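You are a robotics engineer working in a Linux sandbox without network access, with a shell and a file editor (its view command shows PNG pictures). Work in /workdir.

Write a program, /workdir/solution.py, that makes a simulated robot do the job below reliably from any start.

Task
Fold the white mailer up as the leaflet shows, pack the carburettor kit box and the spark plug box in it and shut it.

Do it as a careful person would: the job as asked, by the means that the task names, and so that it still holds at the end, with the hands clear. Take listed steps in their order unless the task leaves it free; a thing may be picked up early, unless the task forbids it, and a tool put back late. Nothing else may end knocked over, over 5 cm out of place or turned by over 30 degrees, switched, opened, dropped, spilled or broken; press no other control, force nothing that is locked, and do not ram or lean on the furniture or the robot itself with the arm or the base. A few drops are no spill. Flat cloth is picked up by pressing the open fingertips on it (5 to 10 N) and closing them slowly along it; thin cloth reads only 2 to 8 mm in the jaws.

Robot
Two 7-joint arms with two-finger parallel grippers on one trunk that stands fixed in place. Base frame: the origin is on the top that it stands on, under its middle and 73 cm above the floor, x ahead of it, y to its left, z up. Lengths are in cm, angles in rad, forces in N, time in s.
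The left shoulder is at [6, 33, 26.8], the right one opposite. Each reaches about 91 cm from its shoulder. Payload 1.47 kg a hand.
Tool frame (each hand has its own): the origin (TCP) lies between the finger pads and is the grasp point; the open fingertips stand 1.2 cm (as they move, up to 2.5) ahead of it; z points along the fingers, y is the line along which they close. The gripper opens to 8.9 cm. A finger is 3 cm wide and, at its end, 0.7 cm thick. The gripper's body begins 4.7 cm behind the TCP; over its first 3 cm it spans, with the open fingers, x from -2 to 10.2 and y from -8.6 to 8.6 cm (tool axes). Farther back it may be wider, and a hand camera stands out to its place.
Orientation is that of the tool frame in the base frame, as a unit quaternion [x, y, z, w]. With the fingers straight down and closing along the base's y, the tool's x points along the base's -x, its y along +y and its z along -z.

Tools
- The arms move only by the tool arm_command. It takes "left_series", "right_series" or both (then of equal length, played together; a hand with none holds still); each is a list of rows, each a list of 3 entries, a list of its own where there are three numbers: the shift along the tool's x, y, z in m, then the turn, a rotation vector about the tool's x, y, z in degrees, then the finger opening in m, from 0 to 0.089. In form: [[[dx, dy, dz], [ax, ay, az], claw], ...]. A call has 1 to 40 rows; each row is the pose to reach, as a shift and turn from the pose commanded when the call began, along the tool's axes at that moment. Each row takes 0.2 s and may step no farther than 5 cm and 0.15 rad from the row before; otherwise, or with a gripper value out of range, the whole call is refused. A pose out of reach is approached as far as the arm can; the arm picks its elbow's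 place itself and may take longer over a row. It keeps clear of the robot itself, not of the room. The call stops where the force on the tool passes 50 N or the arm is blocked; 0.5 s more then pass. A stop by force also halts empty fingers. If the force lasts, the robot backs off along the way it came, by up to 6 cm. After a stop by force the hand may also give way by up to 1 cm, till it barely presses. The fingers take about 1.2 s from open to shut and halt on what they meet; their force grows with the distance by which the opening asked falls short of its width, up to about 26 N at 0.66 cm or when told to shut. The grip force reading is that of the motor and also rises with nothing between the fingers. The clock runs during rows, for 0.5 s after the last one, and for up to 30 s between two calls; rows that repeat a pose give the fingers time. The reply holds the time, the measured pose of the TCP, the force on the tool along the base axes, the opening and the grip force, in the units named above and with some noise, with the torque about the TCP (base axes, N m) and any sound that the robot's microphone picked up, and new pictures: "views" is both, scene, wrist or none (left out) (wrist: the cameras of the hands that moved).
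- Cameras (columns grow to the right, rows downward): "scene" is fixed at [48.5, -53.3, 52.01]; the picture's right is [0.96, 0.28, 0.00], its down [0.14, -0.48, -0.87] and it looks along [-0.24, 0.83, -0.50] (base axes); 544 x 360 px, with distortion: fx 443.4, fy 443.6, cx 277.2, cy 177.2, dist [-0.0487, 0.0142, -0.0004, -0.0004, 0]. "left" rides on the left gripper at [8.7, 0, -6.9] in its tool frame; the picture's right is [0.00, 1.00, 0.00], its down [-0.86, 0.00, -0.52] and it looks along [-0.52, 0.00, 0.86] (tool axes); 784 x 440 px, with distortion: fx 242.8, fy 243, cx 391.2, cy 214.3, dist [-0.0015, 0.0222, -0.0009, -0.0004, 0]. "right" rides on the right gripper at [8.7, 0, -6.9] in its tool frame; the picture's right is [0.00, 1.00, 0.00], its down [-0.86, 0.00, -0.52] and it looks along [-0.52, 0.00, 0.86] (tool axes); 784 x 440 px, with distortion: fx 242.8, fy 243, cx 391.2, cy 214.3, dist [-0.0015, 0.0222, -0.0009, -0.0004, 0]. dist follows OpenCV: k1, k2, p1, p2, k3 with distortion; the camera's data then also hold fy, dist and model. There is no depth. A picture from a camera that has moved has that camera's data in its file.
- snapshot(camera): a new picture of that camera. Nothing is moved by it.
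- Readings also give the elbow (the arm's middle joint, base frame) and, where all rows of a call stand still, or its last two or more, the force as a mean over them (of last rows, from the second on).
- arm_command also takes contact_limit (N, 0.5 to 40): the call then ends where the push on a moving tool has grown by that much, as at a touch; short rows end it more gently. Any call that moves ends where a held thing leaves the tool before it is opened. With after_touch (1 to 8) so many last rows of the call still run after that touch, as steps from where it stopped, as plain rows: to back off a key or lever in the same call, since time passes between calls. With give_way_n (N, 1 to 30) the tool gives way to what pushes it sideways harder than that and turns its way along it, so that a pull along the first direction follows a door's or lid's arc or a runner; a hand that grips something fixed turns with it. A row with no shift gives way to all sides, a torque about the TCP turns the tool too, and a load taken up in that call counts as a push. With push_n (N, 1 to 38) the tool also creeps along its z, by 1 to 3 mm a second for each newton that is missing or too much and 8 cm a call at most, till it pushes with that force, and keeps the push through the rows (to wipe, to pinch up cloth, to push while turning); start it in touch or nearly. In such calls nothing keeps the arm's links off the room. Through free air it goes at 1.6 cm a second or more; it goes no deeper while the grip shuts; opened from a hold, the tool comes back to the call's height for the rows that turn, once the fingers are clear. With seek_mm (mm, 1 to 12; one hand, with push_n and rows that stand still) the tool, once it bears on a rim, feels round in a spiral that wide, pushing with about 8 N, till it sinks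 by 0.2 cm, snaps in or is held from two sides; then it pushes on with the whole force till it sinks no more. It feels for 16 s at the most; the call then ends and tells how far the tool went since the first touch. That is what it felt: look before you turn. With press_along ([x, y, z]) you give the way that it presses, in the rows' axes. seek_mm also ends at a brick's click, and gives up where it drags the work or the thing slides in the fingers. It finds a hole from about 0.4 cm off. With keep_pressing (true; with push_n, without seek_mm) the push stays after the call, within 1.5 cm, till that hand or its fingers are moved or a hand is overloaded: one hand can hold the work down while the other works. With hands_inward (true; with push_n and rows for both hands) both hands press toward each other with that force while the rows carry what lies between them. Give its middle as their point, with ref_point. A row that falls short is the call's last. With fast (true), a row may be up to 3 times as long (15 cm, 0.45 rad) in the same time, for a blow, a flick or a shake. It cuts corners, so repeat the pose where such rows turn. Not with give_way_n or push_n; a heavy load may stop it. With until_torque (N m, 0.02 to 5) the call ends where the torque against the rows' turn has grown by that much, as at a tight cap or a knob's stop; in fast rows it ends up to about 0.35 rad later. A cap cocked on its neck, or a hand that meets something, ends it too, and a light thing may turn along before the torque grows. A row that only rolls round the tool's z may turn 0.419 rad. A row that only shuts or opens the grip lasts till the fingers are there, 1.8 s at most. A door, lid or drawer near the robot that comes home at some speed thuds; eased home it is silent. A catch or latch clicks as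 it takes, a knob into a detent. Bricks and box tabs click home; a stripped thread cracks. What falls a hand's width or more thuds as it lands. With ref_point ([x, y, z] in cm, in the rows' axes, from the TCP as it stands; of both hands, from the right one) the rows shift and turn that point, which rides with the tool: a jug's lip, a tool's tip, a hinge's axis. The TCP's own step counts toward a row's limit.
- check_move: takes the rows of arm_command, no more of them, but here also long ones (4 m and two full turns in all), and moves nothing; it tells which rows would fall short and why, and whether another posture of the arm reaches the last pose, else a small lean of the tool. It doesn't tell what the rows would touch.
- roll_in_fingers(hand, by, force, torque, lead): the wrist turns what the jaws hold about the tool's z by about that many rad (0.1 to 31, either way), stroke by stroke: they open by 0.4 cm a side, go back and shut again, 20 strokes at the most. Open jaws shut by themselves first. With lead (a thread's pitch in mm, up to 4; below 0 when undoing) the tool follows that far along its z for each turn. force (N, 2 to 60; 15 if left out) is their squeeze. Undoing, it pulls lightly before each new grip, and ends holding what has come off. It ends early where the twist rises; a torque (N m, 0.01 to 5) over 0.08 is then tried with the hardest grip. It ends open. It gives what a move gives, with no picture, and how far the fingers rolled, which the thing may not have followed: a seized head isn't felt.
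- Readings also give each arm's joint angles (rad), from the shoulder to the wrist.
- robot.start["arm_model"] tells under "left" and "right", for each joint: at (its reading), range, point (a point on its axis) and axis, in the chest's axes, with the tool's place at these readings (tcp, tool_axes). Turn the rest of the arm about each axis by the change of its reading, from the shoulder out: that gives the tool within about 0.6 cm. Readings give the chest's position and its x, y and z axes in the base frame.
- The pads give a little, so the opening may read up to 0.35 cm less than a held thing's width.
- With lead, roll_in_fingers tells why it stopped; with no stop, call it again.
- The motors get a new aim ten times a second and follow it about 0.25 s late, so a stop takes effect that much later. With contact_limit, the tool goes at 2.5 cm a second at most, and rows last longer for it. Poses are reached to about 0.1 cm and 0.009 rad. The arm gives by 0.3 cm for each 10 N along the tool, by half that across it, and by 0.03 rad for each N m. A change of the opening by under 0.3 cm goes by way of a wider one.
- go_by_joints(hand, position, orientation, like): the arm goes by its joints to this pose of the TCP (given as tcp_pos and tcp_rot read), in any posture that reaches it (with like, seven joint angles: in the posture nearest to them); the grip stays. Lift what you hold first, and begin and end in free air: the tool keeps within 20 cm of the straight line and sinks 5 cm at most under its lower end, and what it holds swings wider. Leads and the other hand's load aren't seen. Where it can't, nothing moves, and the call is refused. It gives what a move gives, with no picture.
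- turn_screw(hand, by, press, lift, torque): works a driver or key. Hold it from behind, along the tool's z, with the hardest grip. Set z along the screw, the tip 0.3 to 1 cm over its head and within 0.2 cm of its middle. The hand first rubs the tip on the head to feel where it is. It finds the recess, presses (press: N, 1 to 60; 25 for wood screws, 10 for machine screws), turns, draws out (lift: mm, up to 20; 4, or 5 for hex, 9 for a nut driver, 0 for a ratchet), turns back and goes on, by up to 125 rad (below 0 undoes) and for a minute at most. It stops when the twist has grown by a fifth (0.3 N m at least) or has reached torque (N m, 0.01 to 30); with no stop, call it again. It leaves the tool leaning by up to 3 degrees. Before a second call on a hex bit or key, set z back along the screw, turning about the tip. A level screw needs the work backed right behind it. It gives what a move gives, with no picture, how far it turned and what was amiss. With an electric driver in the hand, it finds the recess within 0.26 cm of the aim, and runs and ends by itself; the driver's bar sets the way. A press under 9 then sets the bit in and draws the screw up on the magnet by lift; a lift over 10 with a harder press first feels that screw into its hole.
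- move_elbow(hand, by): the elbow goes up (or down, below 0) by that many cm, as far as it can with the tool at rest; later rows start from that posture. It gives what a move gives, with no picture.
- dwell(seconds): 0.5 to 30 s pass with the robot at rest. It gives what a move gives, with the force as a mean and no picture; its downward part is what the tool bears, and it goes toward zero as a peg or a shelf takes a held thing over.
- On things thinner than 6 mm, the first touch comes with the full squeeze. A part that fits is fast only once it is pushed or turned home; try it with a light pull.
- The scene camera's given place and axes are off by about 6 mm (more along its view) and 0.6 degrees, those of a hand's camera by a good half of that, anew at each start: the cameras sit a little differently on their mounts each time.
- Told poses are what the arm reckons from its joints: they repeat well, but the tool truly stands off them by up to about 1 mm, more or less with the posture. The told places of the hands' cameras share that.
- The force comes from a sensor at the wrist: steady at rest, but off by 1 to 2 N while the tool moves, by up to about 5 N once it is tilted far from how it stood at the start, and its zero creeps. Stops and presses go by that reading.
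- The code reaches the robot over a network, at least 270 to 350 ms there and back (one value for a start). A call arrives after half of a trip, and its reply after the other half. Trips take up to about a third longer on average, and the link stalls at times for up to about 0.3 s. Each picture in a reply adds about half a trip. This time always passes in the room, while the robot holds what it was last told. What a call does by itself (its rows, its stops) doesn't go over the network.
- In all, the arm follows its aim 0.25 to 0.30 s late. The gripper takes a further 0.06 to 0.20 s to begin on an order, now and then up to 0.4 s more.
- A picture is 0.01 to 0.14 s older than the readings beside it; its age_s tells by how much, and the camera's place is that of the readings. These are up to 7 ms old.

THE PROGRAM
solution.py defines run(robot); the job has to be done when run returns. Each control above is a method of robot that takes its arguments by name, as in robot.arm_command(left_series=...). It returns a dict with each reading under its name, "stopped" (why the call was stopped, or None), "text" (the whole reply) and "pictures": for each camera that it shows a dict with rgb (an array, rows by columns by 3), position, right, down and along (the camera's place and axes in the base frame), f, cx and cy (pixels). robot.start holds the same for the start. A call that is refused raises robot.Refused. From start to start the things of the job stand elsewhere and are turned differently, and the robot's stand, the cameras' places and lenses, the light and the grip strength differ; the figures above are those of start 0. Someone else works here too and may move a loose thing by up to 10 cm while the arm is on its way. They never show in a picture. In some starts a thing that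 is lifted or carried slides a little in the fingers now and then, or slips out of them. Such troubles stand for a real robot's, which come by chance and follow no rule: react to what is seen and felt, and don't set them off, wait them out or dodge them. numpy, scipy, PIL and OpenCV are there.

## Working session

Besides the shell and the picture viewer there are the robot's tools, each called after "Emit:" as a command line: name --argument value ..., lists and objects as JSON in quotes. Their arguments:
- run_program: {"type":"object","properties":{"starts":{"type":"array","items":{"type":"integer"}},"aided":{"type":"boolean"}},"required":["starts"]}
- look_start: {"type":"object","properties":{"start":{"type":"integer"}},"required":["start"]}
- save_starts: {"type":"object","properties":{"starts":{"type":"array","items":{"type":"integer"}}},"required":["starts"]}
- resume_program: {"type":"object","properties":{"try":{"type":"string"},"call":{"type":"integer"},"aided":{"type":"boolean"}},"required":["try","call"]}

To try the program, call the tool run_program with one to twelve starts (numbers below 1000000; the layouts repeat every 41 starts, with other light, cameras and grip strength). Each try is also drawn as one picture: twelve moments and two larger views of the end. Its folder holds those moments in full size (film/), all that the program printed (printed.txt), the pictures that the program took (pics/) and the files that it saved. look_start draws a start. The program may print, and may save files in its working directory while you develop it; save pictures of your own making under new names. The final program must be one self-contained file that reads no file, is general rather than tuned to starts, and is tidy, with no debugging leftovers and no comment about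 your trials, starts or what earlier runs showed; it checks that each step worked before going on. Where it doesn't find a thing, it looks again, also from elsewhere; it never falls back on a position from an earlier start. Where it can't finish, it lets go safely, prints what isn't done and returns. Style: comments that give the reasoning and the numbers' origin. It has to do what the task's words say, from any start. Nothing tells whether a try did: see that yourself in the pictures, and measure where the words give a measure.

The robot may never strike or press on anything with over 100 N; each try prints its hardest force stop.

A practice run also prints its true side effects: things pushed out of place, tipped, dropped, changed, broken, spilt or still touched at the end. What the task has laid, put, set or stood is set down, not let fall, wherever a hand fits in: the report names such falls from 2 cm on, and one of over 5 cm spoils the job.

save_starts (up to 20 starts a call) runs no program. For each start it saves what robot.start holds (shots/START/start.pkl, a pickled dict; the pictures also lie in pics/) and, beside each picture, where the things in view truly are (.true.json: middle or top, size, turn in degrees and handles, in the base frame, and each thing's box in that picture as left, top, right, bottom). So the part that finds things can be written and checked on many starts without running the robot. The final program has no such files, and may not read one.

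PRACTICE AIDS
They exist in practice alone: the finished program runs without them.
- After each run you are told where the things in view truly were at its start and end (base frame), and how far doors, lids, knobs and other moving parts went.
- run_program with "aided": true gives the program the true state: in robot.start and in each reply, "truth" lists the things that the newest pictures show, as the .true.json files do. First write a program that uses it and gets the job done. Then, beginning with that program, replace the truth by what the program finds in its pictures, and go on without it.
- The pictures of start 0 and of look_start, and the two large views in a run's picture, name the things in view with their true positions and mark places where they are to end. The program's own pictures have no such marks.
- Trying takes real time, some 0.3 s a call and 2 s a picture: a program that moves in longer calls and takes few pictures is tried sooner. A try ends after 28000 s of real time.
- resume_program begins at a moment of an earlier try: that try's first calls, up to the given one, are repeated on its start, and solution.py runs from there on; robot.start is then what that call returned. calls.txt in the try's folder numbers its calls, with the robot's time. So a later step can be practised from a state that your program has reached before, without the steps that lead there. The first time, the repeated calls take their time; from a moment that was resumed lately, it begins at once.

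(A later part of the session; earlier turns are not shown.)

```bash
cd /workdir && sed -n 1,330p src/f_job.py
```

```text
# ---------------------------------------------------------------- the job

# Where the mailer is worked on.  A hand needs some 24 cm from its own column, and the lid must
# clear the pole, so the mailer is slid and turned between the steps.
SPREAD = Frame(27, 12, 160)                                 # the back wall is creased here
WORK = {1: Frame(26, -3, 67), -1: Frame(26.5, 1, 112)}      # each side is rolled here
SQUARE = Frame(27, 0, 90)                                   # both hands reach the lid's wings
SHUT = Frame(27, -4, 90)                                    # the left hand gets behind the box
# Spots beside all that, for a carton that lies in the way or too near a column.
PARKING = {1: [(26, y) for y in (38, 44, 50, 56, 62)], -1: [(26, -34)]}

FLAP_U = 2              # the side flaps are pushed here, where the hand clears the lid
TOUCH = 8               # N; a descent ends on anything that it meets with this force


class Job:
    def __init__(self, robot):
        self.arms = Arms(robot)
        self.go = self.arms.go
        self.errors = {hand: np.zeros(6) for hand in SIDE}
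        self.mailer = None
        self.cartons = {}

    # ------------------------------------------------------------ looking

    def view(self, hand):
        picture = self.arms.robot.snapshot(camera=hand)['pictures'][hand]
        return View(hand, picture, self.arms.capsules(hand), self.errors[hand])

    def look(self, *hands, loose=()):
        """Measure the mailer, and its `loose` folds, from where the hands are."""
        views = [self.view(hand) for hand in hands]
        expected = self.mailer
        guesses = [lambda: [expected],
                   lambda: [expected.bent({name: expected.folds.get(name, 0) + by}) for name in loose for by in (-12, 12)],
                   lambda: search_places(views, expected, 2.8, 8, 0.7),
                   lambda: search_places(views, expected, 12, 35, 1.2)]
        fits = []
        for guess in guesses:
            fits += [refine(views, refine(views, start, loose), loose, widest=0.4) for start in guess()]
            best = max(fits, key=lambda fit: fit.support)
            if best.support > 0.55:
                break
        need(best.support > 0.3, 'the mailer is not to be seen as it should be')
        self.mailer = best
        return best

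    def home(self, *hands, opening=None):
        for hand in hands:
            self.arms.travel(hand, HOME[hand]._replace(claw=opening))

    def survey(self):
        """Find the blank and the cartons.  The blank's known outline, seen from three sides and
        heights, also shows how each camera truly sits."""
        for _ in range(3):
            self.home(LEFT, RIGHT, opening=8.9)
            views = [self.view(hand) for hand in SIDE]
            for hand, side in SIDE.items():
                for place, axes in (((30, 9 + 5 * side, 13), tool(0)),
                                    ((27, 9 + side, 20), tool(-90 * side, 20, 90 * side)),
                                    ((32, 9 - side, 14), tool(180, 31, 0))):
                    self.go(hand, Pose(np.array(place, float), axes, None), WAIT)
                    views.append(self.view(hand))
                self.home(hand)
            if self.find_blank(views):
                break
        else:
            raise Failed('the flat mailer is not to be found')
        for kind in (CARBURETTOR_KIT, SPARK_PLUG):
            self.cartons[kind] = find_carton(views, kind) or self.seek_carton(kind)

    def find_blank(self, views):
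        def fitted(guess):
            for error in self.errors.values():
                error[:] = 0
            guess = search_places(views[2:], guess, 2.1, 6, 0.7)[0]
            return refine(views, refine(views, guess, calibrate=True), calibrate=True, widest=0.5)

        guesses = search_places(views[3::3], Mailer(22, 10, 90, {}), 26, 180, 2.0)
        self.mailer = fitted(max(guesses, key=lambda guess: fitted(guess).support))
        # If the blank was moved meanwhile, the pictures disagree.
        agree = [refine([view], self.mailer, widest=0.3) for view in views[2:]]
        return self.mailer.support > 0.6 and all(fit.support > 0.5 and fit.near(self.mailer, 0.5, 1.5) for fit in agree)

    def seek_carton(self, kind):
        """Look for a carton from above each side of the bench, and from behind each column."""
        for x, y, camera, lean in ((30, 36, 0, 0), (32, 46, 150, 31), (30, 20, 180, 31), (20, 60, 100, 15), (26, 56, 30, 10)):
            for hand, side in SIDE.items():
                if y > 50 and side < 0:
                    continue
                self.arms.travel(hand, Pose(np.array([x, side * y, 24.0]), tool(side * camera, lean, side * camera + 180), 8.9))
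                carton = find_carton([self.view(hand)], kind)
                self.home(hand)
                if carton:
                    return carton
        raise Failed(f'the {kind.name} is not to be found')

    # ------------------------------------------------------------ the cartons

    @staticmethod
    def carton_grip(carton, camera, lean, height=0.0, opening=0):
        """Across the carton's width, leaning toward its +u end.  The fingers' lowest corner
        stays clear of the blank, which may lie beside it."""
        tips = [-1 if lean < 35 else 0, 0, carton.lift + 0.4 + 1.5 * sin(lean) + height]
        return carton.pose(tips, tool(camera, lean, 0), max(opening, carton.width), opening)

    def plan_move(self, carton, goals, grips, enough=0.3):
        """The hand, the carton's end, the grip and the goal with which a move is easiest."""
        best = (-np.inf,)
        near = HAND[1 if carton.o[1] > 0 else -1]
        for hand, grip, end in itertools.product((near, HAND[-SIDE[near]]), grips, (0, 180)):
            start = carton.changed([0, 0, end])
            model, wide = self.arms.model[hand], carton.width + 2.6
            pick = [self.carton_grip(start, *grip, height, wide) for height in (9, 0)]
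            if model.ease(*pick) <= best[0]:
                continue
            for goal in goals:
                way = start.way_to(goal)
                ease = model.ease(*pick, *[self.carton_grip(start.at(frame), *grip, 2) for frame in (way[len(way) // 2], goal)])
                if ease > best[0]:
                    best = (ease, hand, start, grip, goal)
                if ease > enough:
                    return best
        return best

    def pick(self, kind, plan):
        """Take hold of a carton as `plan(carton)` says; look first, as it may have been moved."""
        for _ in range(5):
            ease, hand, carton, grip, goal = plan(self.cartons[kind])
            need(ease > 0.03, f'the {kind.name} is out of reach')
            wide = carton.width + 2.6
            self.arms.travel(hand, self.carton_grip(carton, *grip, 13, 8.9))
            self.go(hand, self.carton_grip(carton, *grip, 7, 8.9), WAIT)
            seen = find_carton([self.view(hand)], kind)
            if seen and abs(wrap(seen.yaw - carton.yaw)) > 90:
                seen = seen.changed([0, 0, 180])
            if seen and seen.near(carton, 2, 15):
                carton = seen
                self.go(hand, self.carton_grip(carton, *grip, 2.5, wide), WAIT)
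                if self.go(hand, self.carton_grip(carton, *grip, 0, wide), contact_limit=TOUCH):
                    self.go(hand, WAIT, self.carton_grip(carton, *grip), WAIT, WAIT)
                    if self.holds(hand, carton):
                        return hand, carton, grip, goal
                self.go(hand, claw(wide), WAIT)
                seen = None
            self.go(hand, raised(self.arms.aim[hand], 9))
            self.home(hand, opening=8.9)
            self.cartons[kind] = seen or self.seek_carton(kind)
        raise Failed(f'the {kind.name} cannot be gripped')

    def holds(self, hand, carton):
        return abs(self.arms.opening(hand) - carton.width + 0.1) < 0.55

    def set_down(self, hand, carton, grip):
        """Lower a held carton till it stands, which it does sooner if it slid in the fingers."""
        self.go(hand, self.carton_grip(carton, *grip, -0.25), contact_limit=3)
        self.go(hand, WAIT, claw(carton.width + 1.2), WAIT, WAIT)

    def swept(self):
        """Points on the bench that the blank, or a hand close above the bench, will pass."""
        route = [self.mailer, SPREAD, WORK[-1], WORK[1]]
        flat = self.mailer.edges()[::4]
        tray = flat[flat[:, 0] > -12]
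        points = [frame.world(flat if leg == 0 else tray)
                  for leg in range(3) for frame in [route[leg]] + route[leg].way_to(route[leg + 1])]
        points += [self.mailer.world([(u, v, 0) for u in (14, 17) for v in (-8, -5, -2)])]
        points += [frame.world([sided(side, u, v, 0) for u in (-1, 5) for v in (25, 28)]) for side, frame in WORK.items()]
        return np.vstack(points)[:, :2]

    @staticmethod
    def gap(carton, points):
        outside = np.abs(carton.local(np.c_[points, points[:, 0]])[:, :2]) - np.array(carton.kind.size[:2]) / 2
        return np.linalg.norm(np.maximum(outside, 0), axis=1).min()

    def park(self, kind, obstacles):
        """Shift a carton, just clear of the bench, to a free spot where it is easy to pick."""
        def plan(carton):
            side = 1 if carton.o[1] > self.mailer.o[1] else -1
            spots = [Frame(x, y, 90 + turn) for x, y in PARKING[side] for turn in (0, -40, 40)]
            free = [spot for spot in spots if self.gap(carton.at(spot), obstacles) > 2.5]
            # A hand that leans far has its camera on top, off the bench.
            return self.plan_move(carton, free[:6] or [max(spots, key=lambda spot: self.gap(carton.at(spot), obstacles))],
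                                  [(0, 25), (180, 45), (180, 20), (180, 55)])

        hand, carton, grip, goal = self.pick(kind, plan)
        self.go(hand, *[self.carton_grip(carton.at(frame), *grip, 0.9) for frame in [carton] + carton.way_to(goal)], WAIT)
        kept = self.holds(hand, carton)
        self.set_down(hand, carton.at(goal), grip)
        self.go(hand, raised(self.arms.aim[hand], 13))
        self.home(hand, opening=8.9)
        self.cartons[kind] = carton.at(goal) if kept else self.seek_carton(kind)

    def make_room(self):
        for kind in self.cartons:
            for _ in range(3):
                if self.gap(self.cartons[kind], self.swept()) > 1.5:
                    break
                self.park(kind, self.swept())

    def pack(self):
        """The cartons lie side by side across the tray, where the open hand fits between the
        side walls, and leave the walls free for the wings and the tuck."""
        for kind, v in ((CARBURETTOR_KIT, 1.9), (SPARK_PLUG, -3.7)):
            for _ in range(4):
                if self.put_in(kind, v):
                    break
                self.cartons[kind] = self.seek_carton(kind)
            else:
                raise Failed(f'the {kind.name} does not get into the mailer')

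    def put_in(self, kind, v):
        def place():
            return Frame(*self.mailer.world([-0.6, v, 0])[:2], self.mailer.yaw)

        def plan(carton):
            # With less lean the hand meets the lid, with more the front wall.
            return self.plan_move(carton, [place()], [(0, 28), (0, 18)])

        if plan(self.cartons[kind])[0] < 0.15:
            self.park(kind, self.mailer.world(self.mailer.edges())[:, :2])
        hand, carton, grip, goal = self.pick(kind, plan)
        # The carton goes over the side wall with 1.5 cm to spare, and in front of the wings.
        beside = Frame(*self.mailer.world([4, 16 * np.sign(self.mailer.local(carton.o)[1]), 0])[:2], goal.yaw)
        self.go(hand, *[self.carton_grip(carton.at(frame), *grip, 8.2) for frame in [carton] + carton.way_to(beside)], WAIT)
        if self.holds(hand, carton):
            self.look(hand, loose=['lid'])
            carton = Carton(*place().o[:2], place().yaw, kind, 2 * CARD)
            self.go(hand, self.carton_grip(carton, *grip, 8), WAIT)
        if self.holds(hand, carton):
            self.go(hand, self.carton_grip(carton, *grip, 1.5), contact_limit=TOUCH)
            self.set_down(hand, carton, grip)
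        self.go(hand, backed(self.arms.aim[hand], 12), claw(8.9), WAIT)
        inside = self.lies_inside(self.view(hand), kind)
        self.home(hand)
        return inside

    def lies_inside(self, view, kind):
        """Whether the carton's colour shows low down between the tray's walls."""
        spots = np.stack(np.meshgrid(np.arange(-4.5, 4.6, 0.25), np.arange(-8, 8.1, 0.25), [kind.size[2] + 2 * CARD]), -1).reshape(-1, 3)
        spots = self.mailer.world(spots[~self.mailer.hides(spots, units(self.mailer.local(view.eye) - spots))])
        area = view.sample(np.float32(coloured(view, kind)), view.project(spots[view.sees(spots)])).sum() * 0.25 ** 2
        return area > 2.0

    # ------------------------------------------------------------ the front and back walls

    def push_on(self, hand, direction):
        return self.mailer.R.T @ self.arms.force(hand) @ direction

    def press(self, hand, u, v, axes, force):
        """Hold a flat panel down with shut fingers.  The arm gives about 1 cm for 30 N."""
        at = self.mailer.pose
        z = 2 * CARD + tip_reach(axes, Z)
        self.go(hand, at([u, v, z + 3], axes), WAIT)
        if not self.go(hand, at([u, v, z + 0.7], axes), WAIT, WAIT, contact_limit=TOUCH):
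            return False
        idle, z = self.push_on(hand, Z), z - 0.4
        for _ in range(4):
            self.go(hand, at([u, v, z], axes), WAIT, WAIT, step=0.3)
            missing = force - (self.push_on(hand, Z) - idle)
            if missing < 4:
                return True
            z -= min(0.5, missing / 30)
        return False

    def outer_pad(self, point, lean):
        """The pad of the outer of two open fingers at a point before the front wall's edge."""
        return self.mailer.pose(point - 1.6 * slope(-lean), rot(Y, lean) @ tool(270), 3.2)

    def pry(self, height, first_lean, plan):
        """Push the pad against the front wall's cut edge and take the edge up by friction.
        `plan` lists the wall's angle, the hand's lean and the push along the wall."""
        hinge, radius, angle, lean = np.array([HALF_DEPTH, -5, height]), 5.7, 0, first_lean
        self.go(LEFT, *[self.outer_pad(np.array([12.6, -5, z]), lean) for z in (3, 0.7)], WAIT, WAIT)
        idle = self.arms.force(LEFT) @ self.mailer.R
        self.go(LEFT, self.outer_pad(np.array([12.6, -5, height]), lean), WAIT,
                self.outer_pad(hinge + radius * X, lean), WAIT, WAIT, step=0.3)
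        for new_angle, new_lean, push in plan:
            excess = self.push_on(LEFT, slope(angle)) - idle @ slope(angle) - push
            new_radius = min(6.2, radius + np.clip(0.05 * excess, -0.25, 0.25))
            self.go(LEFT, *[self.outer_pad(hinge + np.interp(f, [0, 0.5], [radius, new_radius]) * slope(angle + (new_angle - angle) * f),
                                           lean + (new_lean - lean) * f) for f in (0.25, 0.5, 0.75, 1)], step=0.7)
            angle, lean, radius = new_angle, new_lean, new_radius

    def front_grip(self, fold, v, lean=0, opening=0):
        """The left hand on the front wall, 3.4 cm deep, leaning toward +v."""
        return self.mailer.bent({'front': fold}).pinch('front', [HALF_DEPTH + 2.9, v, CARD], rot(Y, 90) @ tool(270, lean, 90), opening)

    def pinches(self, hand):
        return 0.15 < self.arms.opening(hand) < 0.7

    def carry(self, hand, panel, *goals):
        """Move the holding hand so that the mailer goes through these states."""
        self.go(hand, *[self.mailer.riding(panel, self.arms.aim[hand], goal) for goal in goals])
        self.mailer = goals[-1]

    def slide(self, hand, frame):
        self.carry(hand, 'floor', *[self.mailer.at(step) for step in self.mailer.way_to(frame)])

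    def bend(self, hand, panel, angle):
        self.carry(hand, panel, *[self.mailer.bent({panel: a}) for a in steps(self.mailer.folds[panel], angle, 7)])

    def grip_front_wall(self):
        """Flat card cannot be pinched: one hand holds the floor down, the other pries."""
        for _ in range(4):
            planned = self.mailer
            holds = [(u, v, tool(90, 10, toward)) for u, v, toward in
                     ((-2, -5, 180), (-2, -5, 270), (0, -7, 270), (-2, 0, 180), (0, 0, 135), (0, 2, 90))]
            eases = [min(0.3, self.arms.model[RIGHT].ease(planned.pose([u, v, 1], axes))) for u, v, axes in holds]
            u, v, axes = holds[np.argmax(eases)]
            self.arms.travel(RIGHT, planned.pose([u, v, 14], axes))
            self.arms.travel(LEFT, self.outer_pad(np.array([15, -5, 14]), 6))
            pressed = self.press(RIGHT, u, v, axes, 28)
            if self.look(LEFT, RIGHT, loose=['front']).near(planned, 1.5, 8) and pressed:
                # The first lift leaves the edge high enough for the fingertip to get under it.
                self.pry(0.05, 6, [(6, 6, 11), (16, 6, 11), (26, 6, 11)])
                self.go(LEFT, self.outer_pad(np.array([11.2, -5, 1.6]), 10), self.outer_pad(np.array([12.6, -5, 1.6]), 15))
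                self.pry(0.25, 15, [(7, 18, 9), (17, 30, 8), (30, 42, 5)])
                self.go(LEFT, self.outer_pad([HALF_DEPTH, -5, CARD] + 4.6 * slope(36), 45),
                        self.front_grip(50, -5, opening=3), self.front_grip(50, -5), WAIT, step=1)
                if self.pinches(LEFT):
                    self.mailer = self.mailer.bent({'front': 50})
                    self.go(RIGHT, raised(self.arms.aim[RIGHT], 12))
                    self.home(RIGHT)
                    return
                self.go(LEFT, claw(3.2), backed(self.arms.aim[LEFT], 8)._replace(claw=None))
            self.go(RIGHT, raised(self.arms.aim[RIGHT], 12))
            self.home(LEFT, RIGHT)
        raise Failed('the front wall cannot be lifted')

    def crease_back_wall(self):
```

```bash
cd /workdir && sed -n 331,631p src/f_job.py; cat dev/h.py dev/mk.py
```

```text
        """A crease springs back by half of its deepest fold.  So the floor is swung right over
        the back wall, which lies on the bench with the lid; laid flat again, it leaves the back
        wall standing at some 70 degrees.  The front wall is overbent likewise."""
        self.slide(LEFT, SPREAD)
        self.go(RIGHT, SPREAD.pose([-14, 0, 14], tool(270, 15, 180)), WAIT)
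        mailer = self.look(RIGHT, LEFT)
        need(self.pinches(LEFT) and mailer.near(SPREAD, 3, 10), 'the front wall slipped out of the fingers')
        held = self.arms.aim[LEFT]

        def swing(start, end):
            # The front wall bends the other way meanwhile, which keeps the hand within reach.
            bent = [(a, mailer.bent({'front': np.interp(a, [0, 40, 100, 145], [50, 15, -18, -23])})) for a in steps(start, end, 6)]
            return [mailer.swung(mailer.riding('front', held, state), [-HALF_DEPTH, 0, CARD], -Y, a) for a, state in bent]

        axes = tool(270, 35, 180)
        need(self.press(RIGHT, -9.5, 1, axes, 15), 'the back wall cannot be held down')
        self.go(LEFT, *swing(0, 100))
        self.go(RIGHT, mailer.pose([-14, 1, 5], axes), mailer.pose([-24, -8, 14], tool(270, 15, 180)), HOME[RIGHT])
        self.go(LEFT, *swing(100, 145), WAIT, WAIT, *swing(145, 0))
        self.mailer = mailer.bent({'back': 70})
        self.bend(LEFT, 'front', 112)
        self.bend(LEFT, 'front', 58)
        need(self.pinches(LEFT), 'the front wall slipped out of the fingers')

    def hold_front_upright(self):
        """The grip moves along the wall to its +v end, to leave the -v side to the other hand."""
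        self.slide(LEFT, WORK[-1])
        self.go(RIGHT, self.lookout(-1), WAIT)
        self.look(RIGHT, LEFT, loose=['back'])
        self.go(LEFT, claw(3), WAIT, self.front_grip(58, -5, opening=3), self.front_grip(58, 5.3, 25, 3),
                self.front_grip(58, 5.3, 25), WAIT)
        need(self.pinches(LEFT), 'the front wall is not in the fingers')
        # Past upright, the front wall would be in the way of the side walls' tops.
        self.bend(LEFT, 'front', 90)
        self.bend(LEFT, 'front', 86)
        self.look(RIGHT, LEFT, loose=['back'])

    # ------------------------------------------------------------ the ears

    def lookout(self, side):
        """From here a hand sees its side of the mailer, and comes down to it."""
        return self.mailer.pose(sided(side, -3, 20, 13), tool(0, 42, 90 * side))

    def ear_path(self, side, wall, first, last):
        """Shut fingertips push an ear round its crease, 3.4 cm out from it."""
        front = 1 if wall == 'front' else -1
        up, inward = (slope(self.mailer.folds[wall] + a) * [front, 1, 1] for a in (0, 90))
        hinge, path = sided(side, HALF_DEPTH * front, EAR_HINGE, CARD) + 2.6 * up, []
        for angle in np.r_[first, steps(first, last, 13)]:
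            # The hand leans outward, and off the lid while it is at the back.
            axes = rot(Y, np.interp(angle, [50, 110], [10, 25]) * (front < 0)) \
                @ tool(0, np.interp(angle, [65, 140], [50 - 5 * front, 22]), 90 * side)
            along = cos(angle) * side * Y + sin(angle) * inward
            outer = sin(angle) * side * Y - cos(angle) * inward
            path.append(self.mailer.pose(hinge + 3.4 * along + (CARD + tip_reach(axes, outer)) * outer, axes))
        return path

    def fold_ears(self, side, back_fold):
        """Folded nearly flat against its wall, an ear springs back to about square."""
        hand, axes = HAND[side], tool(0, 48, 90 * side)

        def at(u, v, z):
            return self.mailer.pose(sided(side, u, v, z), axes)

        back, front = self.ear_path(side, 'back', -12, back_fold), self.ear_path(side, 'front', -12, 170)
        self.go(hand, at(-9, 18, 4), *back, *back[-2:5:-1], at(0, 17, 5), at(9, 17, 4), *front, *front[-2:5:-1], at(FLAP_U, 15, 5))
        self.mailer = self.mailer.bent({('back ear', side): back_fold / 2, ('front ear', side): 85})

    def ear_grip(self, u, z, width=2 * CARD, opening=0):
        return self.mailer.pose([u, -EAR_HINGE - 0.55 * (width > 1), z], tool(0, 20, 0), width, opening)

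    def clasp_ears(self):
        """The right hand pinches both ears of its side at once, the back ear drawn down till the
        back wall is upright.  That holds both walls up and frees the left hand."""
        self.fold_ears(-1, 140)
        ears = [('back ear', -1), ('front ear', -1)]
        self.go(RIGHT, self.lookout(-1), WAIT)
        back = self.look(RIGHT, LEFT, loose=['back'] + ears).folds['back']
        # The ear's tip sinks by 1 cm for each 13 degrees that the wall rises.
        u, z = -1.3, 1.6 + (90 - back) / 13
        self.go(RIGHT, self.mailer.pose([2, -14, 10], tool(0, 20, 0), 5), self.ear_grip(u + 2.5, z + 6, 5, 5), WAIT,
                self.ear_grip(u, z, 5, 5), WAIT, self.ear_grip(u, z), WAIT, WAIT)
        need(self.pinches(RIGHT), 'the ears are not in the fingers')
        z -= 0.1
        for forward in (0.8, 0.4, 0.4):
            sink = (88 - back) / 13
            u, z = u + forward * sink, z - sink
            self.go(RIGHT, self.ear_grip(u + 0.1, z - 0.6), WAIT, WAIT, self.ear_grip(u, z - 0.1), WAIT, step=0.25)
            self.mailer = self.mailer.bent({'back': 87, **dict.fromkeys(ears, 90)})
            back = self.look(RIGHT, LEFT, loose=['back']).folds['back']
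            if back > 85.5:
                break
        need(back > 82, 'the back wall does not come upright')
        self.let_go(LEFT, 2.5)

    def let_go(self, hand, opening, away=9):
        self.go(hand, claw(opening), WAIT, WAIT, backed(self.arms.aim[hand], away)._replace(claw=None))

    # ------------------------------------------------------------ the sides

    def raise_flap(self, side):
        """The holding hand tips the mailer by 6 degrees, so that a fingertip gets under the
        flap's end; the fingertip then swings the whole flap upright."""
        hand, holder, axes = HAND[side], HAND[-side], tool(0, 45, 90 * side)
        held = self.arms.aim[holder]

        def at(v, z):
            return self.mailer.pose(sided(side, FLAP_U, v, z), axes)

        arc = []
        for angle in steps(5, 90, 9):
            under = sided(side, 0, sin(angle), -cos(angle))
            clear = CARD + tip_reach(axes, under)
            arc.append(at(HALF_WIDTH + 11.5 * cos(angle) + clear * sin(angle), CARD + 11.5 * sin(angle) - clear * cos(angle)))
        self.go(hand, at(26, 7), at(25, 1.1))
        self.go(holder, self.mailer.swung(held, sided(side, 0, -12, 0), side * X, 6))
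        self.go(hand, at(21, 1.1))
        self.arms.together({hand: arc[:1] * 3, holder: [held]})
        self.go(hand, *arc[1:], *[at(*place) for place in ((9.9, 11), (8.5, 10), (7, 8.95))])

    def roll_flap(self, side):
        """The fingers open astride the flap.  The outer one keeps the outer wall upright while
        the inner one rolls the rest over the ears and down.  Each row: v and z of the inner
        fingertip, then of the outer."""
        def jaws(inner, outer):
            apart = outer - inner
            return self.mailer.pose(sided(side, FLAP_U, *(inner + outer) / 2),
                                    tool(0, np.degrees(np.arctan2(-apart[1], apart[0])), 90 * side), np.linalg.norm(apart))

        def path(*rows):
            rows = np.array(rows, float)
            return [jaws(row[:2], row[2:]) for a, b in zip(rows, rows[1:])
                    for row in np.linspace(a, b, int(np.abs(b - a).max() / 0.7) + 2)[1:]]

        self.go(HAND[side], *path((7, 8.95, 7.02, 8.93), (7, 8.95, 10.5, 5.45)), WAIT, WAIT, WAIT,
                *path((7, 8.95, 10.5, 5.45), (6, 6.8, 9.6, 3.7), (5.8, 5, 9.55, 3.4), (6.2, 3.2, 9.55, 3.2)))

    def astride(self, side, z, width, opening=None, u=-2):
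        """Astride a side wall with the outer pad on its outer face, leaning off the lid."""
        return self.mailer.pose(sided(side, u, 9.48 - width / 2, z), tool(0, 26, 0), width, opening)

    def press_top(self, side, width, force, idle):
        """With the fingers this deep, the palm bears on the side wall's top."""
        z = 1.6 - force / 45
        for _ in range(3):
            self.go(HAND[side], self.astride(side, z, width), WAIT, WAIT, step=0.2)
            missing = force - (self.push_on(HAND[side], Z) - idle)
            if missing < 4:
                break
            z -= min(0.5, missing / 24)

    def latch(self, side):
        """Squeeze the inner wall upright, then press the top down till the tab clicks home."""
        hand = HAND[side]
        self.arms.heard = ''
        self.go(hand, self.astride(side, 3, 3.4), self.astride(side, 1.9, 3.4), WAIT, step=1.5)
        idle = self.push_on(hand, Z)
        for _ in range(3):
            self.go(hand, self.astride(side, 1.9, 2.4), WAIT, WAIT)
            self.press_top(side, 2.4, 25, idle)
            self.go(hand, self.astride(side, 1.9, 2.4), WAIT, self.astride(side, 1.9, 1.1), self.astride(side, 1.9, 0.95, 0), WAIT, WAIT, step=0.25)
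            self.go(hand, self.astride(side, 1.9, 1.4), WAIT, WAIT)
            self.press_top(side, 1.4, 28, idle)
            self.go(hand, self.astride(side, 2, 0.95, 1.5), WAIT)
            if 'click' in self.arms.heard:
                self.mailer = self.mailer.bent({(name, side): 90 for name in ('outer', 'top', 'inner', 'front ear', 'back ear')})
                return
        raise Failed(f"the {hand} side wall's tab does not click into its slot")

    def first_side(self):
        self.go(LEFT, Pose(np.array([34.0, 24, 20]), tool(330, 10, 90), 0))
        self.slide(RIGHT, WORK[1])
        self.go(LEFT, self.lookout(1), WAIT)
        self.look(LEFT, RIGHT, loose=['back', 'front'])
        self.fold_ears(1, 170)
        self.raise_flap(1)
        self.roll_flap(1)
        self.latch(1)

    def second_side(self):
        """The left hand holds the finished wall, which now keeps the front and the back up."""
        self.go(LEFT, self.astride(1, 2.2, 0.95, 0), WAIT, WAIT)
        self.let_go(RIGHT, 3)
        self.go(RIGHT, Pose(np.array([32.0, -22, 18]), tool(0, 20, 270), 0))
        self.mailer = self.mailer.bent({'front': 84, 'back': 88, ('back ear', -1): 72, ('front ear', -1): 85})
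        self.slide(LEFT, WORK[-1])
        self.go(RIGHT, self.lookout(-1), WAIT)
        self.look(RIGHT, LEFT, loose=['back', 'front', ('back ear', -1), ('front ear', -1)])
        # The back ear could not be overbent enough while its wall leant back.
        axes, path = tool(0, 48, -90), self.ear_path(-1, 'back', 60, 170)
        self.go(RIGHT, *[self.mailer.pose(point, axes) for point in ((0, -17, 9), (-1, -15, 3.5))], *path, *path[-2::-1],
                self.mailer.pose([FLAP_U, -15, 5], axes))
        self.raise_flap(-1)
        self.roll_flap(-1)
        self.latch(-1)
        self.arms.together({hand: [self.astride(side, 2.2, 0.95, 4), WAIT, WAIT, backed(self.astride(side, 2.2, 0.95, 4), 10)]
                            for hand, side in SIDE.items()})
        self.look(LEFT, RIGHT, loose=['back', 'front'])
        self.home(LEFT, RIGHT, opening=8.9)

    # ------------------------------------------------------------ the lid

    def tuck_grip(self, opening=0):
        """The right hand pinches the tuck from its -v end."""
        return self.mailer.pinch('tuck', [-25.6, -4.8, CARD], np.column_stack([X, -Z, Y]), opening)

    def crease_tuck(self):
        """The left hand holds the tray, which is too light to stand against the crease."""
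        self.go(LEFT, backed(self.astride(1, 3.2, 0.95, 4, u=2), 11), WAIT)
        self.look(LEFT, loose=['lid'])
        self.go(LEFT, backed(self.astride(1, 3.2, 0.95, 4, u=2), 6), self.astride(1, 3.2, 0.95, 4, u=2), self.astride(1, 3.2, 0.95, 0, u=2), WAIT, WAIT)
        need(0.6 < self.arms.opening(LEFT) < 1.3, 'the side wall is not in the fingers')
        self.slide(LEFT, WORK[-1])
        self.go(RIGHT, backed(self.tuck_grip(3.5), 9), WAIT)
        self.look(RIGHT, LEFT, loose=['lid', 'tuck'])
        self.go(RIGHT, self.tuck_grip(3.5), WAIT, self.tuck_grip(), WAIT, WAIT)
        need(self.pinches(RIGHT), 'the tuck is not in the fingers')
        # Leaning the lid forward first keeps the hand's camera away from the pole.
        states = [{'lid': a} for a in steps(self.mailer.folds['lid'], 26, 6)] \
            + [{'back': 90, 'lid': 26 - a / 5, 'tuck': a} for a in steps(0, 84, 7)] \
            + [{'back': 91, 'lid': 10, 'tuck': a} for a in steps(84, 40, 7)]
        self.carry(RIGHT, 'tuck', *[self.mailer.bent(folds) for folds in states])
        self.let_go(RIGHT, 3)
        self.go(RIGHT, HOME[RIGHT]._replace(claw=3.5))
        self.mailer = self.mailer.bent({'lid': 8, 'tuck': 43})
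        self.slide(LEFT, SQUARE)
        self.let_go(LEFT, 3, 8)
        self.home(LEFT, RIGHT, opening=3.5)

    def wing_grip(self, side, opening=0):
        """A hand pinches a wing from the lid's free end, with its camera outward."""
        return self.mailer.pinch(('wing', side), sided(side, -17.85, WING_HINGE + 3.5, CARD),
                                 rot(Y, -90) @ tool(90 * side, 10, 90 * side), opening)

    def carry_by_wings(self, *goals):
        self.arms.together({hand: [self.mailer.riding(('wing', side), self.arms.aim[hand], goal) for goal in goals]
                            for hand, side in SIDE.items()})
        self.mailer = goals[-1]

    def enter_wings(self):
        """Both hands fold their wings a little past square and lower the lid by them, till the
        wings' round edges are between the side walls."""
        self.arms.together({hand: [backed(self.wing_grip(side, 3.5), 7), WAIT] for hand, side in SIDE.items()})
        lid = self.look(LEFT, RIGHT, loose=['lid', 'tuck']).folds['lid']
        self.arms.together({hand: [backed(self.wing_grip(side, 3.5), 5), self.wing_grip(side, 3.5), WAIT, self.wing_grip(side), WAIT, WAIT]
                            for hand, side in SIDE.items()})
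        need(self.pinches(LEFT) and self.pinches(RIGHT), 'a wing is not in the fingers')

        def state(lid_fold, wing_fold):
            return self.mailer.bent({'lid': lid_fold, ('wing', 1): wing_fold, ('wing', -1): wing_fold, 'tuck': 32})

        self.carry_by_wings(*[state(np.interp(a, [0, 96], [lid, 6]), a) for a in steps(0, 96, 7)],
                            *[state(a, np.interp(a, [30, 45], [96, 92])) for a in steps(6, 45, 5)])
        self.carry_by_wings(*[self.mailer.at(frame) for frame in self.mailer.way_to(SHUT)])

    def lid_point(self, lid, v=0):
        """On the lid's outer face, 2.5 cm behind the tuck's crease."""
        return self.mailer.bent({'lid': lid}).point_on('lid', [-18.9, v, 0])

    def over_tuck(self, lid, tuck, out=4.5, v=0):
        """The open right hand astride the tuck's crease: one fingertip on the lid, the other
        `out` cm along the tuck.  Closing it folds the tuck with nothing inside the box."""
        rear = self.lid_point(lid, v)
        apart = self.mailer.bent({'lid': lid, 'tuck': tuck}).point_on('tuck', [-21.4 - out, v, 0]) - rear
        axes = rot(Y, np.degrees(np.arctan2(-apart[2], apart[0]))) @ tool(270, 20, 270)
        return backed(self.mailer.pose(rear + apart / 2, axes, np.linalg.norm(apart)), 1.5 * sin(20))

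    def thumb(self, lid, width=7):
        """The rear fingertip alone on the lid."""
        pose = self.mailer.pose(self.lid_point(lid) + slope(-35) * width / 2, rot(Y, 35) @ tool(270, 20, 270), width)
        return backed(pose, 1.5 * sin(20))

    def backstop(self, u, v=0, z=4.5):
        return self.mailer.pose([u, v, z], rot(Y, -8) @ tool(75, 14, 90))

    def shut_lid(self):
        at = self.mailer.pose
        over = self.over_tuck(44, 32, v=-1.5)
        self.let_go(RIGHT, 1.6, 4)
        self.go(RIGHT, at([8, -15, 14], tool(0, 45, 0), 2), at([4, -10, 20], tool(300, 20, 330), 6.5), backed(over, 4), over, WAIT)
        # Folding the tuck pushes the box backward, so the left hand stands behind it.
        self.let_go(LEFT, 1.6, 4)
        self.go(LEFT, at([8, 17, 14], tool(0, 45, 0), 2), at([-3, 17, 14], tool(50, 5, 45)),
                self.backstop(-9, 9, 11), self.backstop(-8), self.backstop(-6.5), WAIT)
        # The tuck's tip passes behind the front wall at 114 degrees, with the lid near 60.
        self.go(RIGHT, *[self.over_tuck(np.interp(a, [90, 114], [45, 46]), a, v=np.interp(a, [32, 60], [-1.5, 0])) for a in steps(32, 114, 5)], WAIT)
        self.go(RIGHT, *[self.over_tuck(a, np.interp(a, [57, 67], [114, 106]), np.interp(a, [51, 67], [4.5, 2.6])) for a in steps(46, 67, 3)], WAIT)
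        self.go(RIGHT, self.thumb(68, 6), WAIT, *[self.thumb(a) for a in steps(68, 84, 4)], WAIT)
        idle = self.push_on(RIGHT, Z)
        for lid in (89, 92, 95, 97):
            self.go(RIGHT, self.thumb(lid), WAIT, WAIT)
            if self.push_on(RIGHT, Z) - idle > 8:
                break
        self.go(RIGHT, raised(self.thumb(89), 12))
        self.go(LEFT, self.backstop(-8), self.backstop(-9, 9, 11), at([-3, 17, 16], tool(50, 5, 45)), WAIT)
        self.mailer = self.mailer.bent({'lid': 90, 'tuck': 88, ('wing', 1): 89, ('wing', -1): 89})
        shut = self.look(LEFT, RIGHT, loose=['lid']).folds['lid'] > 85
        self.home(LEFT, RIGHT)
        need(shut, 'the lid does not stay shut')


# ---- dev harness
import pickle,sys,base64
STAGES='survey make_room grip_front_wall crease_back_wall hold_front_upright clasp_ears first_side second_side pack crease_tuck enter_wings shut_lid'.split()
NAMES={'front':'front wall','back':'back wall','lid':'lid','tuck':'tuck flap'}
for _s,_n in((1,'right'),(-1,'left')):
    for _k,_v in(('front ear','front ear'),('back ear','back ear'),('wing','lid wing'),('outer','outer wall'),('top','wall top'),('inner','inner wall')): NAMES[_k,_s]=_n+' '+_v
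def short(k): return k if isinstance(k,str) else ''.join(w[0] for w in k[0].split())+'+-'[k[1]<0]
def truth(r): return {t['name'].replace('white mailer','').strip() or 'base':t for t in r.get('truth',[])}
class Spy:
    def __init__(s,robot): s.r=robot; s.start=robot.start; s.Refused=robot.Refused; s.n=CALL0; s.T={}; s.log=open('log.txt','w'); s.last=robot.start
    def __getattr__(s,name):
        def f(**k):
            fr=sys._getframe(1); chain=[]
            while fr and len(chain)<2:
                if fr.f_code.co_name not in('go','together','by_joints','travel','<listcomp>','f','view','dview','dlook','look'): chain.append(f'{fr.f_code.co_name}:{fr.f_lineno}')
                fr=fr.f_back
            s.n+=1
            try: r=getattr(s.r,name)(**k)
            except s.Refused as e: s.n-=1; print('REFUSED',chain,str(e)[:100]); raise
            s.last=r
            if name=='snapshot': s.T.update(truth(r)); return r
            hs=[h for h in SIDE if h+'_series' in k or k.get('hand')==h]
            note=[l[:150] for l in r['text'].split('\n') if not l.startswith(('left_','right_','chest','t:','truth','picture')) and l.strip()]
            line=f"{s.n} {r['t']} {' '.join(chain)} "+' '.join(f"{h[0]}{r[h+'_tcp_pos']} F{r[h+'_contact_force']} w{r[h+'_opening']} q4={r[h+'_joint angles'][3]} q7={r[h+'_joint angles'][6]} el{np.round(r[h+'_elbow']).tolist()}" for h in hs)+f' {note}'
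            print(line,file=s.log,flush=True)
            if (r['stopped'] and 'as much as was asked' not in r['stopped']) or 'lean' in r['text'].replace('lean of','') or 'thud' in r['text']: print('!',s.n,chain,note)
            return r
        return f
DATA=[]; PEND=[]
_view,_look,_together=Job.view,Job.look,Arms.together
def dview(j,hand):
    v=_view(j,hand); R=j.arms.robot
    PEND.append(dict(hand=hand,pic={k:(cv2.imencode('.png',x)[1] if k=='rgb' else x) for k,x in v.picture.items()},reading={k:x for k,x in j.arms.reading.items() if k not in('pictures','truth')},truth=truth(R.last),err=j.errors[hand].copy(),call=R.n,where=sys._getframe(1).f_code.co_name))
    DATA.append(PEND[-1]); return v
def report(j,tag,loose=()):
    T=j.arms.robot.T; M=j.mailer; out=f'{j.arms.robot.n} {tag} sup {M.support:.2f}'
    if 'base' in T:
        t=T['base']; d=M.R.T@(M.o-[*t['centre'][:2],0]); out+=f" at {t['centre'][:2]} {t['yaw']:.0f} err u{d[0]:.2f} v{d[1]:.2f} y{wrap(M.yaw-t['yaw']):.1f}"+(f" TILT {t['tilt']}" if t['tilt']>1 else '')
        for k,n in NAMES.items():
            if n in T and (k in loose or abs(M.folds.get(k,0)-T[n]['now'])>3): out+=f" {short(k)}={M.folds.get(k,0):.0f}/{T[n]['now']:.0f}"
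    else: out+=f' at {np.round(M.o[:2],1)} {M.yaw:.0f} '+' '.join(f'{short(k)}={M.folds.get(k,0):.0f}' for k in loose)
    print(out)
def dlook(j,*hands,loose=(),**k):
    PEND.clear(); j.arms.robot.T={}; exp=j.mailer; tag=sys._getframe(1).f_code.co_name; err=None
    try: _look(j,*hands,loose=loose,**k)
    except Failed as e: err=e
    for d in PEND: d.update(tag=tag,look=PEND[0]['call'],loose=loose,expected=(*exp.o[:2],exp.yaw,exp.folds))
    report(j,tag+(' LOST' if err else ''),loose); T=j.arms.robot.T
    if RESCUE and 'base' in T:
        t=T['base']; G=Mailer(*t['centre'][:2],t['yaw'],{**exp.folds,**{k:T[NAMES[k]]['now'] for k in loose if NAMES[k] in T}})
        if err or not j.mailer.near(G,.4,1.6) or any(abs(G.folds.get(k,0)-j.mailer.folds.get(k,0))>3.5 for k in loose if isinstance(k,str)): print('   RESCUED'); j.mailer=G; err=None
    if err: raise err
    return j.mailer
def dtogether(a,ways,*x,**k):
    ok=_together(a,ways,*x,**k)
    if not ok and not a.reading['stopped']: print('! SHORT',a.robot.n,list(ways))
    return ok
Job.view,Job.look,Arms.together=dview,dlook,dtogether
def pack_state(j): return dict(err=j.errors,M=(*j.mailer.o[:2],j.mailer.yaw,j.mailer.folds),C={k.name:(*c.o[:2],c.yaw) for k,c in j.cartons.items()},aim={h:tuple(p) for h,p in j.arms.aim.items()},model=j.arms.robot.start['arm_model'],call=j.arms.robot.n)
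def run(robot):
    if STATE: S=pickle.loads(base64.b64decode(STATE)); robot.start.setdefault('arm_model',S['model'])
    j=Job(Spy(robot)); states={}
    if STATE:
        j.errors=S['err']; j.mailer=Mailer(*S['M']); j.arms.aim={h:Pose(*p) for h,p in S['aim'].items()}
        j.cartons={k:Carton(*S['C'][k.name],k) for k in(CARBURETTOR_KIT,SPARK_PLUG)}
    try:
        for name in STAGES[STAGES.index(FIRST):STAGES.index(LAST)+1]:
            if j.mailer: states[name]=pickle.loads(pickle.dumps(pack_state(j)))
            print('==',name,j.arms.robot.n,j.arms.reading['t'],file=j.arms.robot.log); getattr(j,name)()
            if name=='survey':
                report(j,name); T=j.arms.robot.T
                print({k.name[:4]:np.round(c.o[:2]-T[k.name]['centre'][:2],1).tolist() for k,c in j.cartons.items() if k.name in T})
        print('ALL DONE',j.arms.reading['t'])
    except Failed as e: print('FAILED in',name,j.arms.robot.n,e)
    finally: pickle.dump(states,open('states.pkl','wb')); pickle.dump(DATA,open('data.pkl','wb'))
# usage: mk.py FIRST LAST [run folder to resume] [norescue]
import sys,glob,pickle,base64,ast
first,last=sys.argv[1:3]; st=None; call=0
if len(sys.argv)>3 and sys.argv[3]!='-':
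    S=pickle.load(open(f'/workdir/runs/{sys.argv[3]}/states.pkl','rb'))[first]; st=base64.b64encode(pickle.dumps(S)).decode(); call=S['call']; print('resume at call',call)
s=''.join(open(f).read() for f in sorted(glob.glob('/workdir/src/[a-y]_*.py')))
s+=f'FIRST={first!r}; LAST={last!r}; CALL0={call}; RESCUE={"norescue" not in sys.argv}; STATE={st!r}\n'+open('/workdir/dev/h.py').read()
ast.parse(s); open('/workdir/solution.py','w').write(s)
```

```bash
cd /workdir && grep -n "def fold_back" -A42 dev/m_054.py | cut -c1-240; ls runs/056_start31 runs/056_start31/film; cat runs/056_start31/printed.txt; cat runs/056_start31/calls.txt | sed -n 50,60p | cut -c1-200
```

```text
60:def fold_back(b):
61-    A='left'; B='right'; M=SPREAD; H=hand(270,35,180); v=-5
62-    G=lambda t,F=M:front_grip(F,t,np.interp(t,[0,40,100,141],[50,55,82,122]),v,0)
63-    b.go(B,M.at([-14,0,14],hand(270,15,180)),M.at([-9.5,1,6],H)); press(b,M,B,-9.5,1,H,15)
64-    b.go(A,*[G(t) for t in steps(0,100,6)],views='wrist'); log(b,M,A,'swung'); log(b,M,B,'')
65-    b.go(B,M.at([-14,1,5],H),M.at([-24,-8,14],hand(270,15,180)),(np.array([32.,-40,22]),hand(0),0))
66-    b.go(A,*[G(t) for t in steps(100,130,6)],views='wrist'); log(b,M,A,'130')
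67-    for t in(135,140,145):
68-        b.go(A,G(t),STILL,STILL,views='wrist'); log(b,M,A,t)
69-    dwell(b,30); log(b,M,A,'held'); see(b,'held','left')
70-    b.go(A,*[G(t) for t in steps(145,0,7)],views='both'); log(b,M,A,'laid')
71-    dwell(b,10); see(b,'later')
72-WORK={-1:Frame([26.5,1],112),1:Frame([26,-3],67)}
73-U=2
74-def pt(s,u,v,z): return np.array([u,s*v,z])
75-def ear_path(M,s,f,wall,first=-12,top=170,d=3.4):
76-    up=dirv(wall)*[f,1,1]; n=dirv(wall+90)*[f,1,1]; V=pt(s,0,1,0); o=pt(s,5.15*f,8.95,.15)+2.6*up
77-    out=[]
78-    for e in np.r_[first,steps(first,top,13)]:
79-        H=rot([0,1,0],np.interp(e,[50,110],[10,25])*(f<0))@hand(0,np.interp(e,[65,140],[55 if f<0 else 45,22]),90*s)
80-        c,sn=np.cos(np.radians(e)),np.sin(np.radians(e)); E=c*V+sn*n; N=sn*V-c*n
81-        out.append(M.at(o+d*E+N*(0.15+support(H,N)),H))
82-    return out
83-def ears(b,s,front,rear,top):
84-    M=WORK[s]; h=HANDS[s]; H=hand(0,48,90*s)
85-    P=ear_path(M,s,-1,rear,top=top)
86-    b.go(h,M.at(pt(s,-4,21,12),H),M.at(pt(s,-9,18,4),H),*P,views='wrist'); log(b,M,h,'back ear')
87-    Q=ear_path(M,s,1,front)
88-    b.go(h,*P[-2:5:-1],M.at(pt(s,0,17,5),H),M.at(pt(s,9,17,4),H),*Q,views='wrist'); log(b,M,h,'front ear')
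89-    b.go(h,*Q[-2:5:-1],M.at(pt(s,U,15,5),H),views='wrist'); log(b,M,h,'ears')
90-def rolled(M,pose,s,deg,v0):
91-    Q=M.R@rot([s,0,0],deg)@M.R.T; c=M.o+M.R@pt(s,0,v0,0)
92-    return (c+Q@(pose[0]-c),Q@pose[1],pose[2])
93-def jaws(M,s,pin,pout,claw=None):
94-    pin=np.array(pin,float); pout=np.array(pout,float); d=pout-pin; m=(pin+pout)/2
95-    return M.at(pt(s,U,*m),hand(0,np.degrees(np.arctan2(-d[1],d[0])),90*s),np.linalg.norm(d),claw)
96-def jaw_path(M,s,*keys):
97-    K=np.array(keys,float); out=[]
98-    for a,c in zip(K,K[1:]):
99-        out+=[jaws(M,s,k[:2],k[2:]) for k in np.linspace(a,c,int(np.abs(c-a).max()/.7)+2)[1:]]
100-    return out
101-def side_grip(M,s): return jaws(M,s,(8.5,.7),(9.45,.7),0)
102-def raise_side(b,s,hold,tilted):
runs/056_start31:
calls.txt
data.pkl
film
film.png
log.txt
pics
printed.txt
solution.py
states.pkl

runs/056_start31/film:
00_0s.png
01_17s.png
02_33s.png
03_58s.png
04_71s.png
05_82s.png
06_95s.png
07_110s.png
08_124s.png
09_145s.png
10_174s.png
11_186s.png
20 survey sup 0.91 at [23.3, 5.2] 119 err u0.01 v-0.07 y0.3
{'carb': [0.1, -0.1], 'spar': [-0.0, 0.1]}
31 grip_front_wall sup 0.90 at [23.4, 5.3] 119 err u-0.05 v-0.11 y0.3 front=-0/0
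49 crease_back_wall sup 0.86 at [26.7, 12.0] 160 err u0.03 v-0.02 y-0.5
62 hold_front_upright sup 0.45 at [27.2, 1.6] 112 err u-0.14 v0.13 y0.1 TILT 5 front=58/53 back=51/55
   RESCUED
67 hold_front_upright sup 0.80 at [27.3, 1.5] 112 err u-0.00 v0.12 y0.2 back=55/55
72 clasp_ears sup 0.83 at [27.2, 1.5] 112 err u0.05 v0.07 y-0.0 back=53/54 fe-=87/83 be-=65/66
FAILED in clasp_ears 73 the ears are not in the fingers
50 113.8 s arm_command
51 116.1 s arm_command
52 118.2 s arm_command
53 119.7 s arm_command
54 124.0 s arm_command
55 128.9 s arm_command
56 136.9 s arm_command
57 139.6 s arm_command
58 142.1 s arm_command
59 145.0 s arm_command
60 148.2 s arm_command
```

```bash
cd /workdir && grep -n "def front_grip" -A8 dev/m_054.py | cut -c1-240; sed -n 1,60p dev/m_054.py | cut -c1-220 | tail -32; cat dev/mont.py
```

```text
19:def front_grip(M,th,phi,v=5.3,side=25,w=.3,claw=0,r=2.9):
20-    return M.at(np.array([-5.15,v,.15])+10.3*dirv(th)+r*dirv(phi),rot([0,1,0],90-phi)@hand(270,side,90),w,claw)
21-def outer_pad(M,c,lean,side=0,w=3.2):
22-    return M.at(np.asarray(c)-dirv(-lean)*w/2,rot([0,1,0],lean)@hand(270,side,90),w)
23-def between(M,N):
24-    ya=lambda F:np.degrees(np.arctan2(F.R[1,1],F.R[0,1]))
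25-    a=ya(M); d=(ya(N)-a+180)%360-180; n=int(max(abs(d)/5,np.linalg.norm(N.o-M.o)/2))+1
26-    return [Frame(M.o+(N.o-M.o)*f,a+d*f) for f in np.linspace(0,1,n+1)[1:]]
27-class Fail(Exception): pass
    if not ok: raise Fail(why)
def press(b,M,h,u,v,H,F=22):
    z=.3+support(H,Z)
    b.go(h,M.at([u,v,3],H),M.at([u,v,z+.7],H),STILL,STILL); f0=force(b,M,h)[2]; z-=.4
    for i in range(3):
        b.go(h,M.at([u,v,z],H),STILL,STILL,step=.3); f=force(b,M,h)[2]-f0; log(b,M,h,'press')
        if f>F-4: break
        z-=min(.5,(F-f)/30)
SPREAD=Frame([27,12],160)
def pry(b,M,A,v,z,plan):
    """plan: (angle, lean, push)"""
    hinge=np.array([5.15,v,z]); t0,l0,_=plan[0]; rad=5.7
    b.go(A,outer_pad(M,[12.6,v,3],l0),outer_pad(M,[12.6,v,.7],l0),STILL)
    b.go(A,outer_pad(M,[12.6,v,z],l0),STILL,outer_pad(M,hinge+rad*dirv(0),l0),STILL,STILL,step=.3); log(b,M,A,'push')
    for t,lean,want in plan[1:]:
        N=force(b,M,A)@dirv(t0); r0=rad; rad=min(6.2,rad+np.clip((N-want)*.05,-.25,.25))
        b.go(A,*[outer_pad(M,hinge+(r0+(rad-r0)*min(1,2*f))*dirv(t0+(t-t0)*f),l0+(lean-l0)*f) for f in (.25,.5,.75,1)],step=.7,views='wrist' if t>20 else None); log(b,M,A,f'{t} {rad:.2f}'); t0=t; l0=lean
def lift_front(b):
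    A='left'; B='right'; v=-5
    for s,h in HANDS.items(): b.joints(h,*HOME[s])
    b.play({A:b.interp(A,[(None,None,3.2)]),B:b.interp(B,[(None,None,0)])})
    M=locate(b); H=hand(90,10,180)
    b.go(B,M.at([-2,v,14],H)); press(b,M,B,-2,v,H,28)
    b.go(A,outer_pad(M,[14,v,14],6))
    pry(b,M,A,v,.05,[(0,6,0),(6,6,11),(16,6,11),(26,6,11)])
    b.go(A,outer_pad(M,[11.2,v,1.6],10),outer_pad(M,[12.6,v,1.6],15),views='wrist'); log(b,M,A,'let go')
    pry(b,M,A,v,.25,[(0,15,0),(7,18,9),(17,30,8),(30,42,5)])
    b.go(A,outer_pad(M,np.array([5.15,v,.15])+4.6*dirv(36),45),front_grip(M,0,50,v,0,3,3),front_grip(M,0,50,v,0),STILL,step=1,views='wrist'); log(b,M,A,'grip')
    need(b.last[A+'_opening']>.15,'no grip')
    b.go(B,M.at([-2,v,12],H),(*HOME[-1],0))
    b.go(A,*[front_grip(F,0,50,v,0) for F in between(M,SPREAD)],views='wrist'); log(b,SPREAD,A,'dragged')
def fold_back(b):
import sys,cv2,numpy as np
# usage: mont.py out cols scale [x0,y0,x1,y1|-] files...
out,cols,sc,crop=sys.argv[1],int(sys.argv[2]),float(sys.argv[3]),sys.argv[4]
ims=[]
for f in sys.argv[5:]:
    im=cv2.imread(f)
    if crop!='-':
        x0,y0,x1,y1=map(int,crop.split(',')); im=im[y0:y1,x0:x1]
    im=cv2.resize(im,None,fx=sc,fy=sc,interpolation=cv2.INTER_AREA if sc<1 else cv2.INTER_CUBIC)
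    cv2.putText(im,f.split('/')[-1][:-4],(3,14),0,.5,(0,255,255),1); ims.append(im)
H=max(i.shape[0] for i in ims); W=max(i.shape[1] for i in ims)
ims=[cv2.copyMakeBorder(i,0,H-i.shape[0],0,W-i.shape[1],0) for i in ims]
while len(ims)%cols: ims.append(np.zeros_like(ims[0]))
cv2.imwrite(out,np.vstack([np.hstack(ims[i:i+cols]) for i in range(0,len(ims),cols)]))
```

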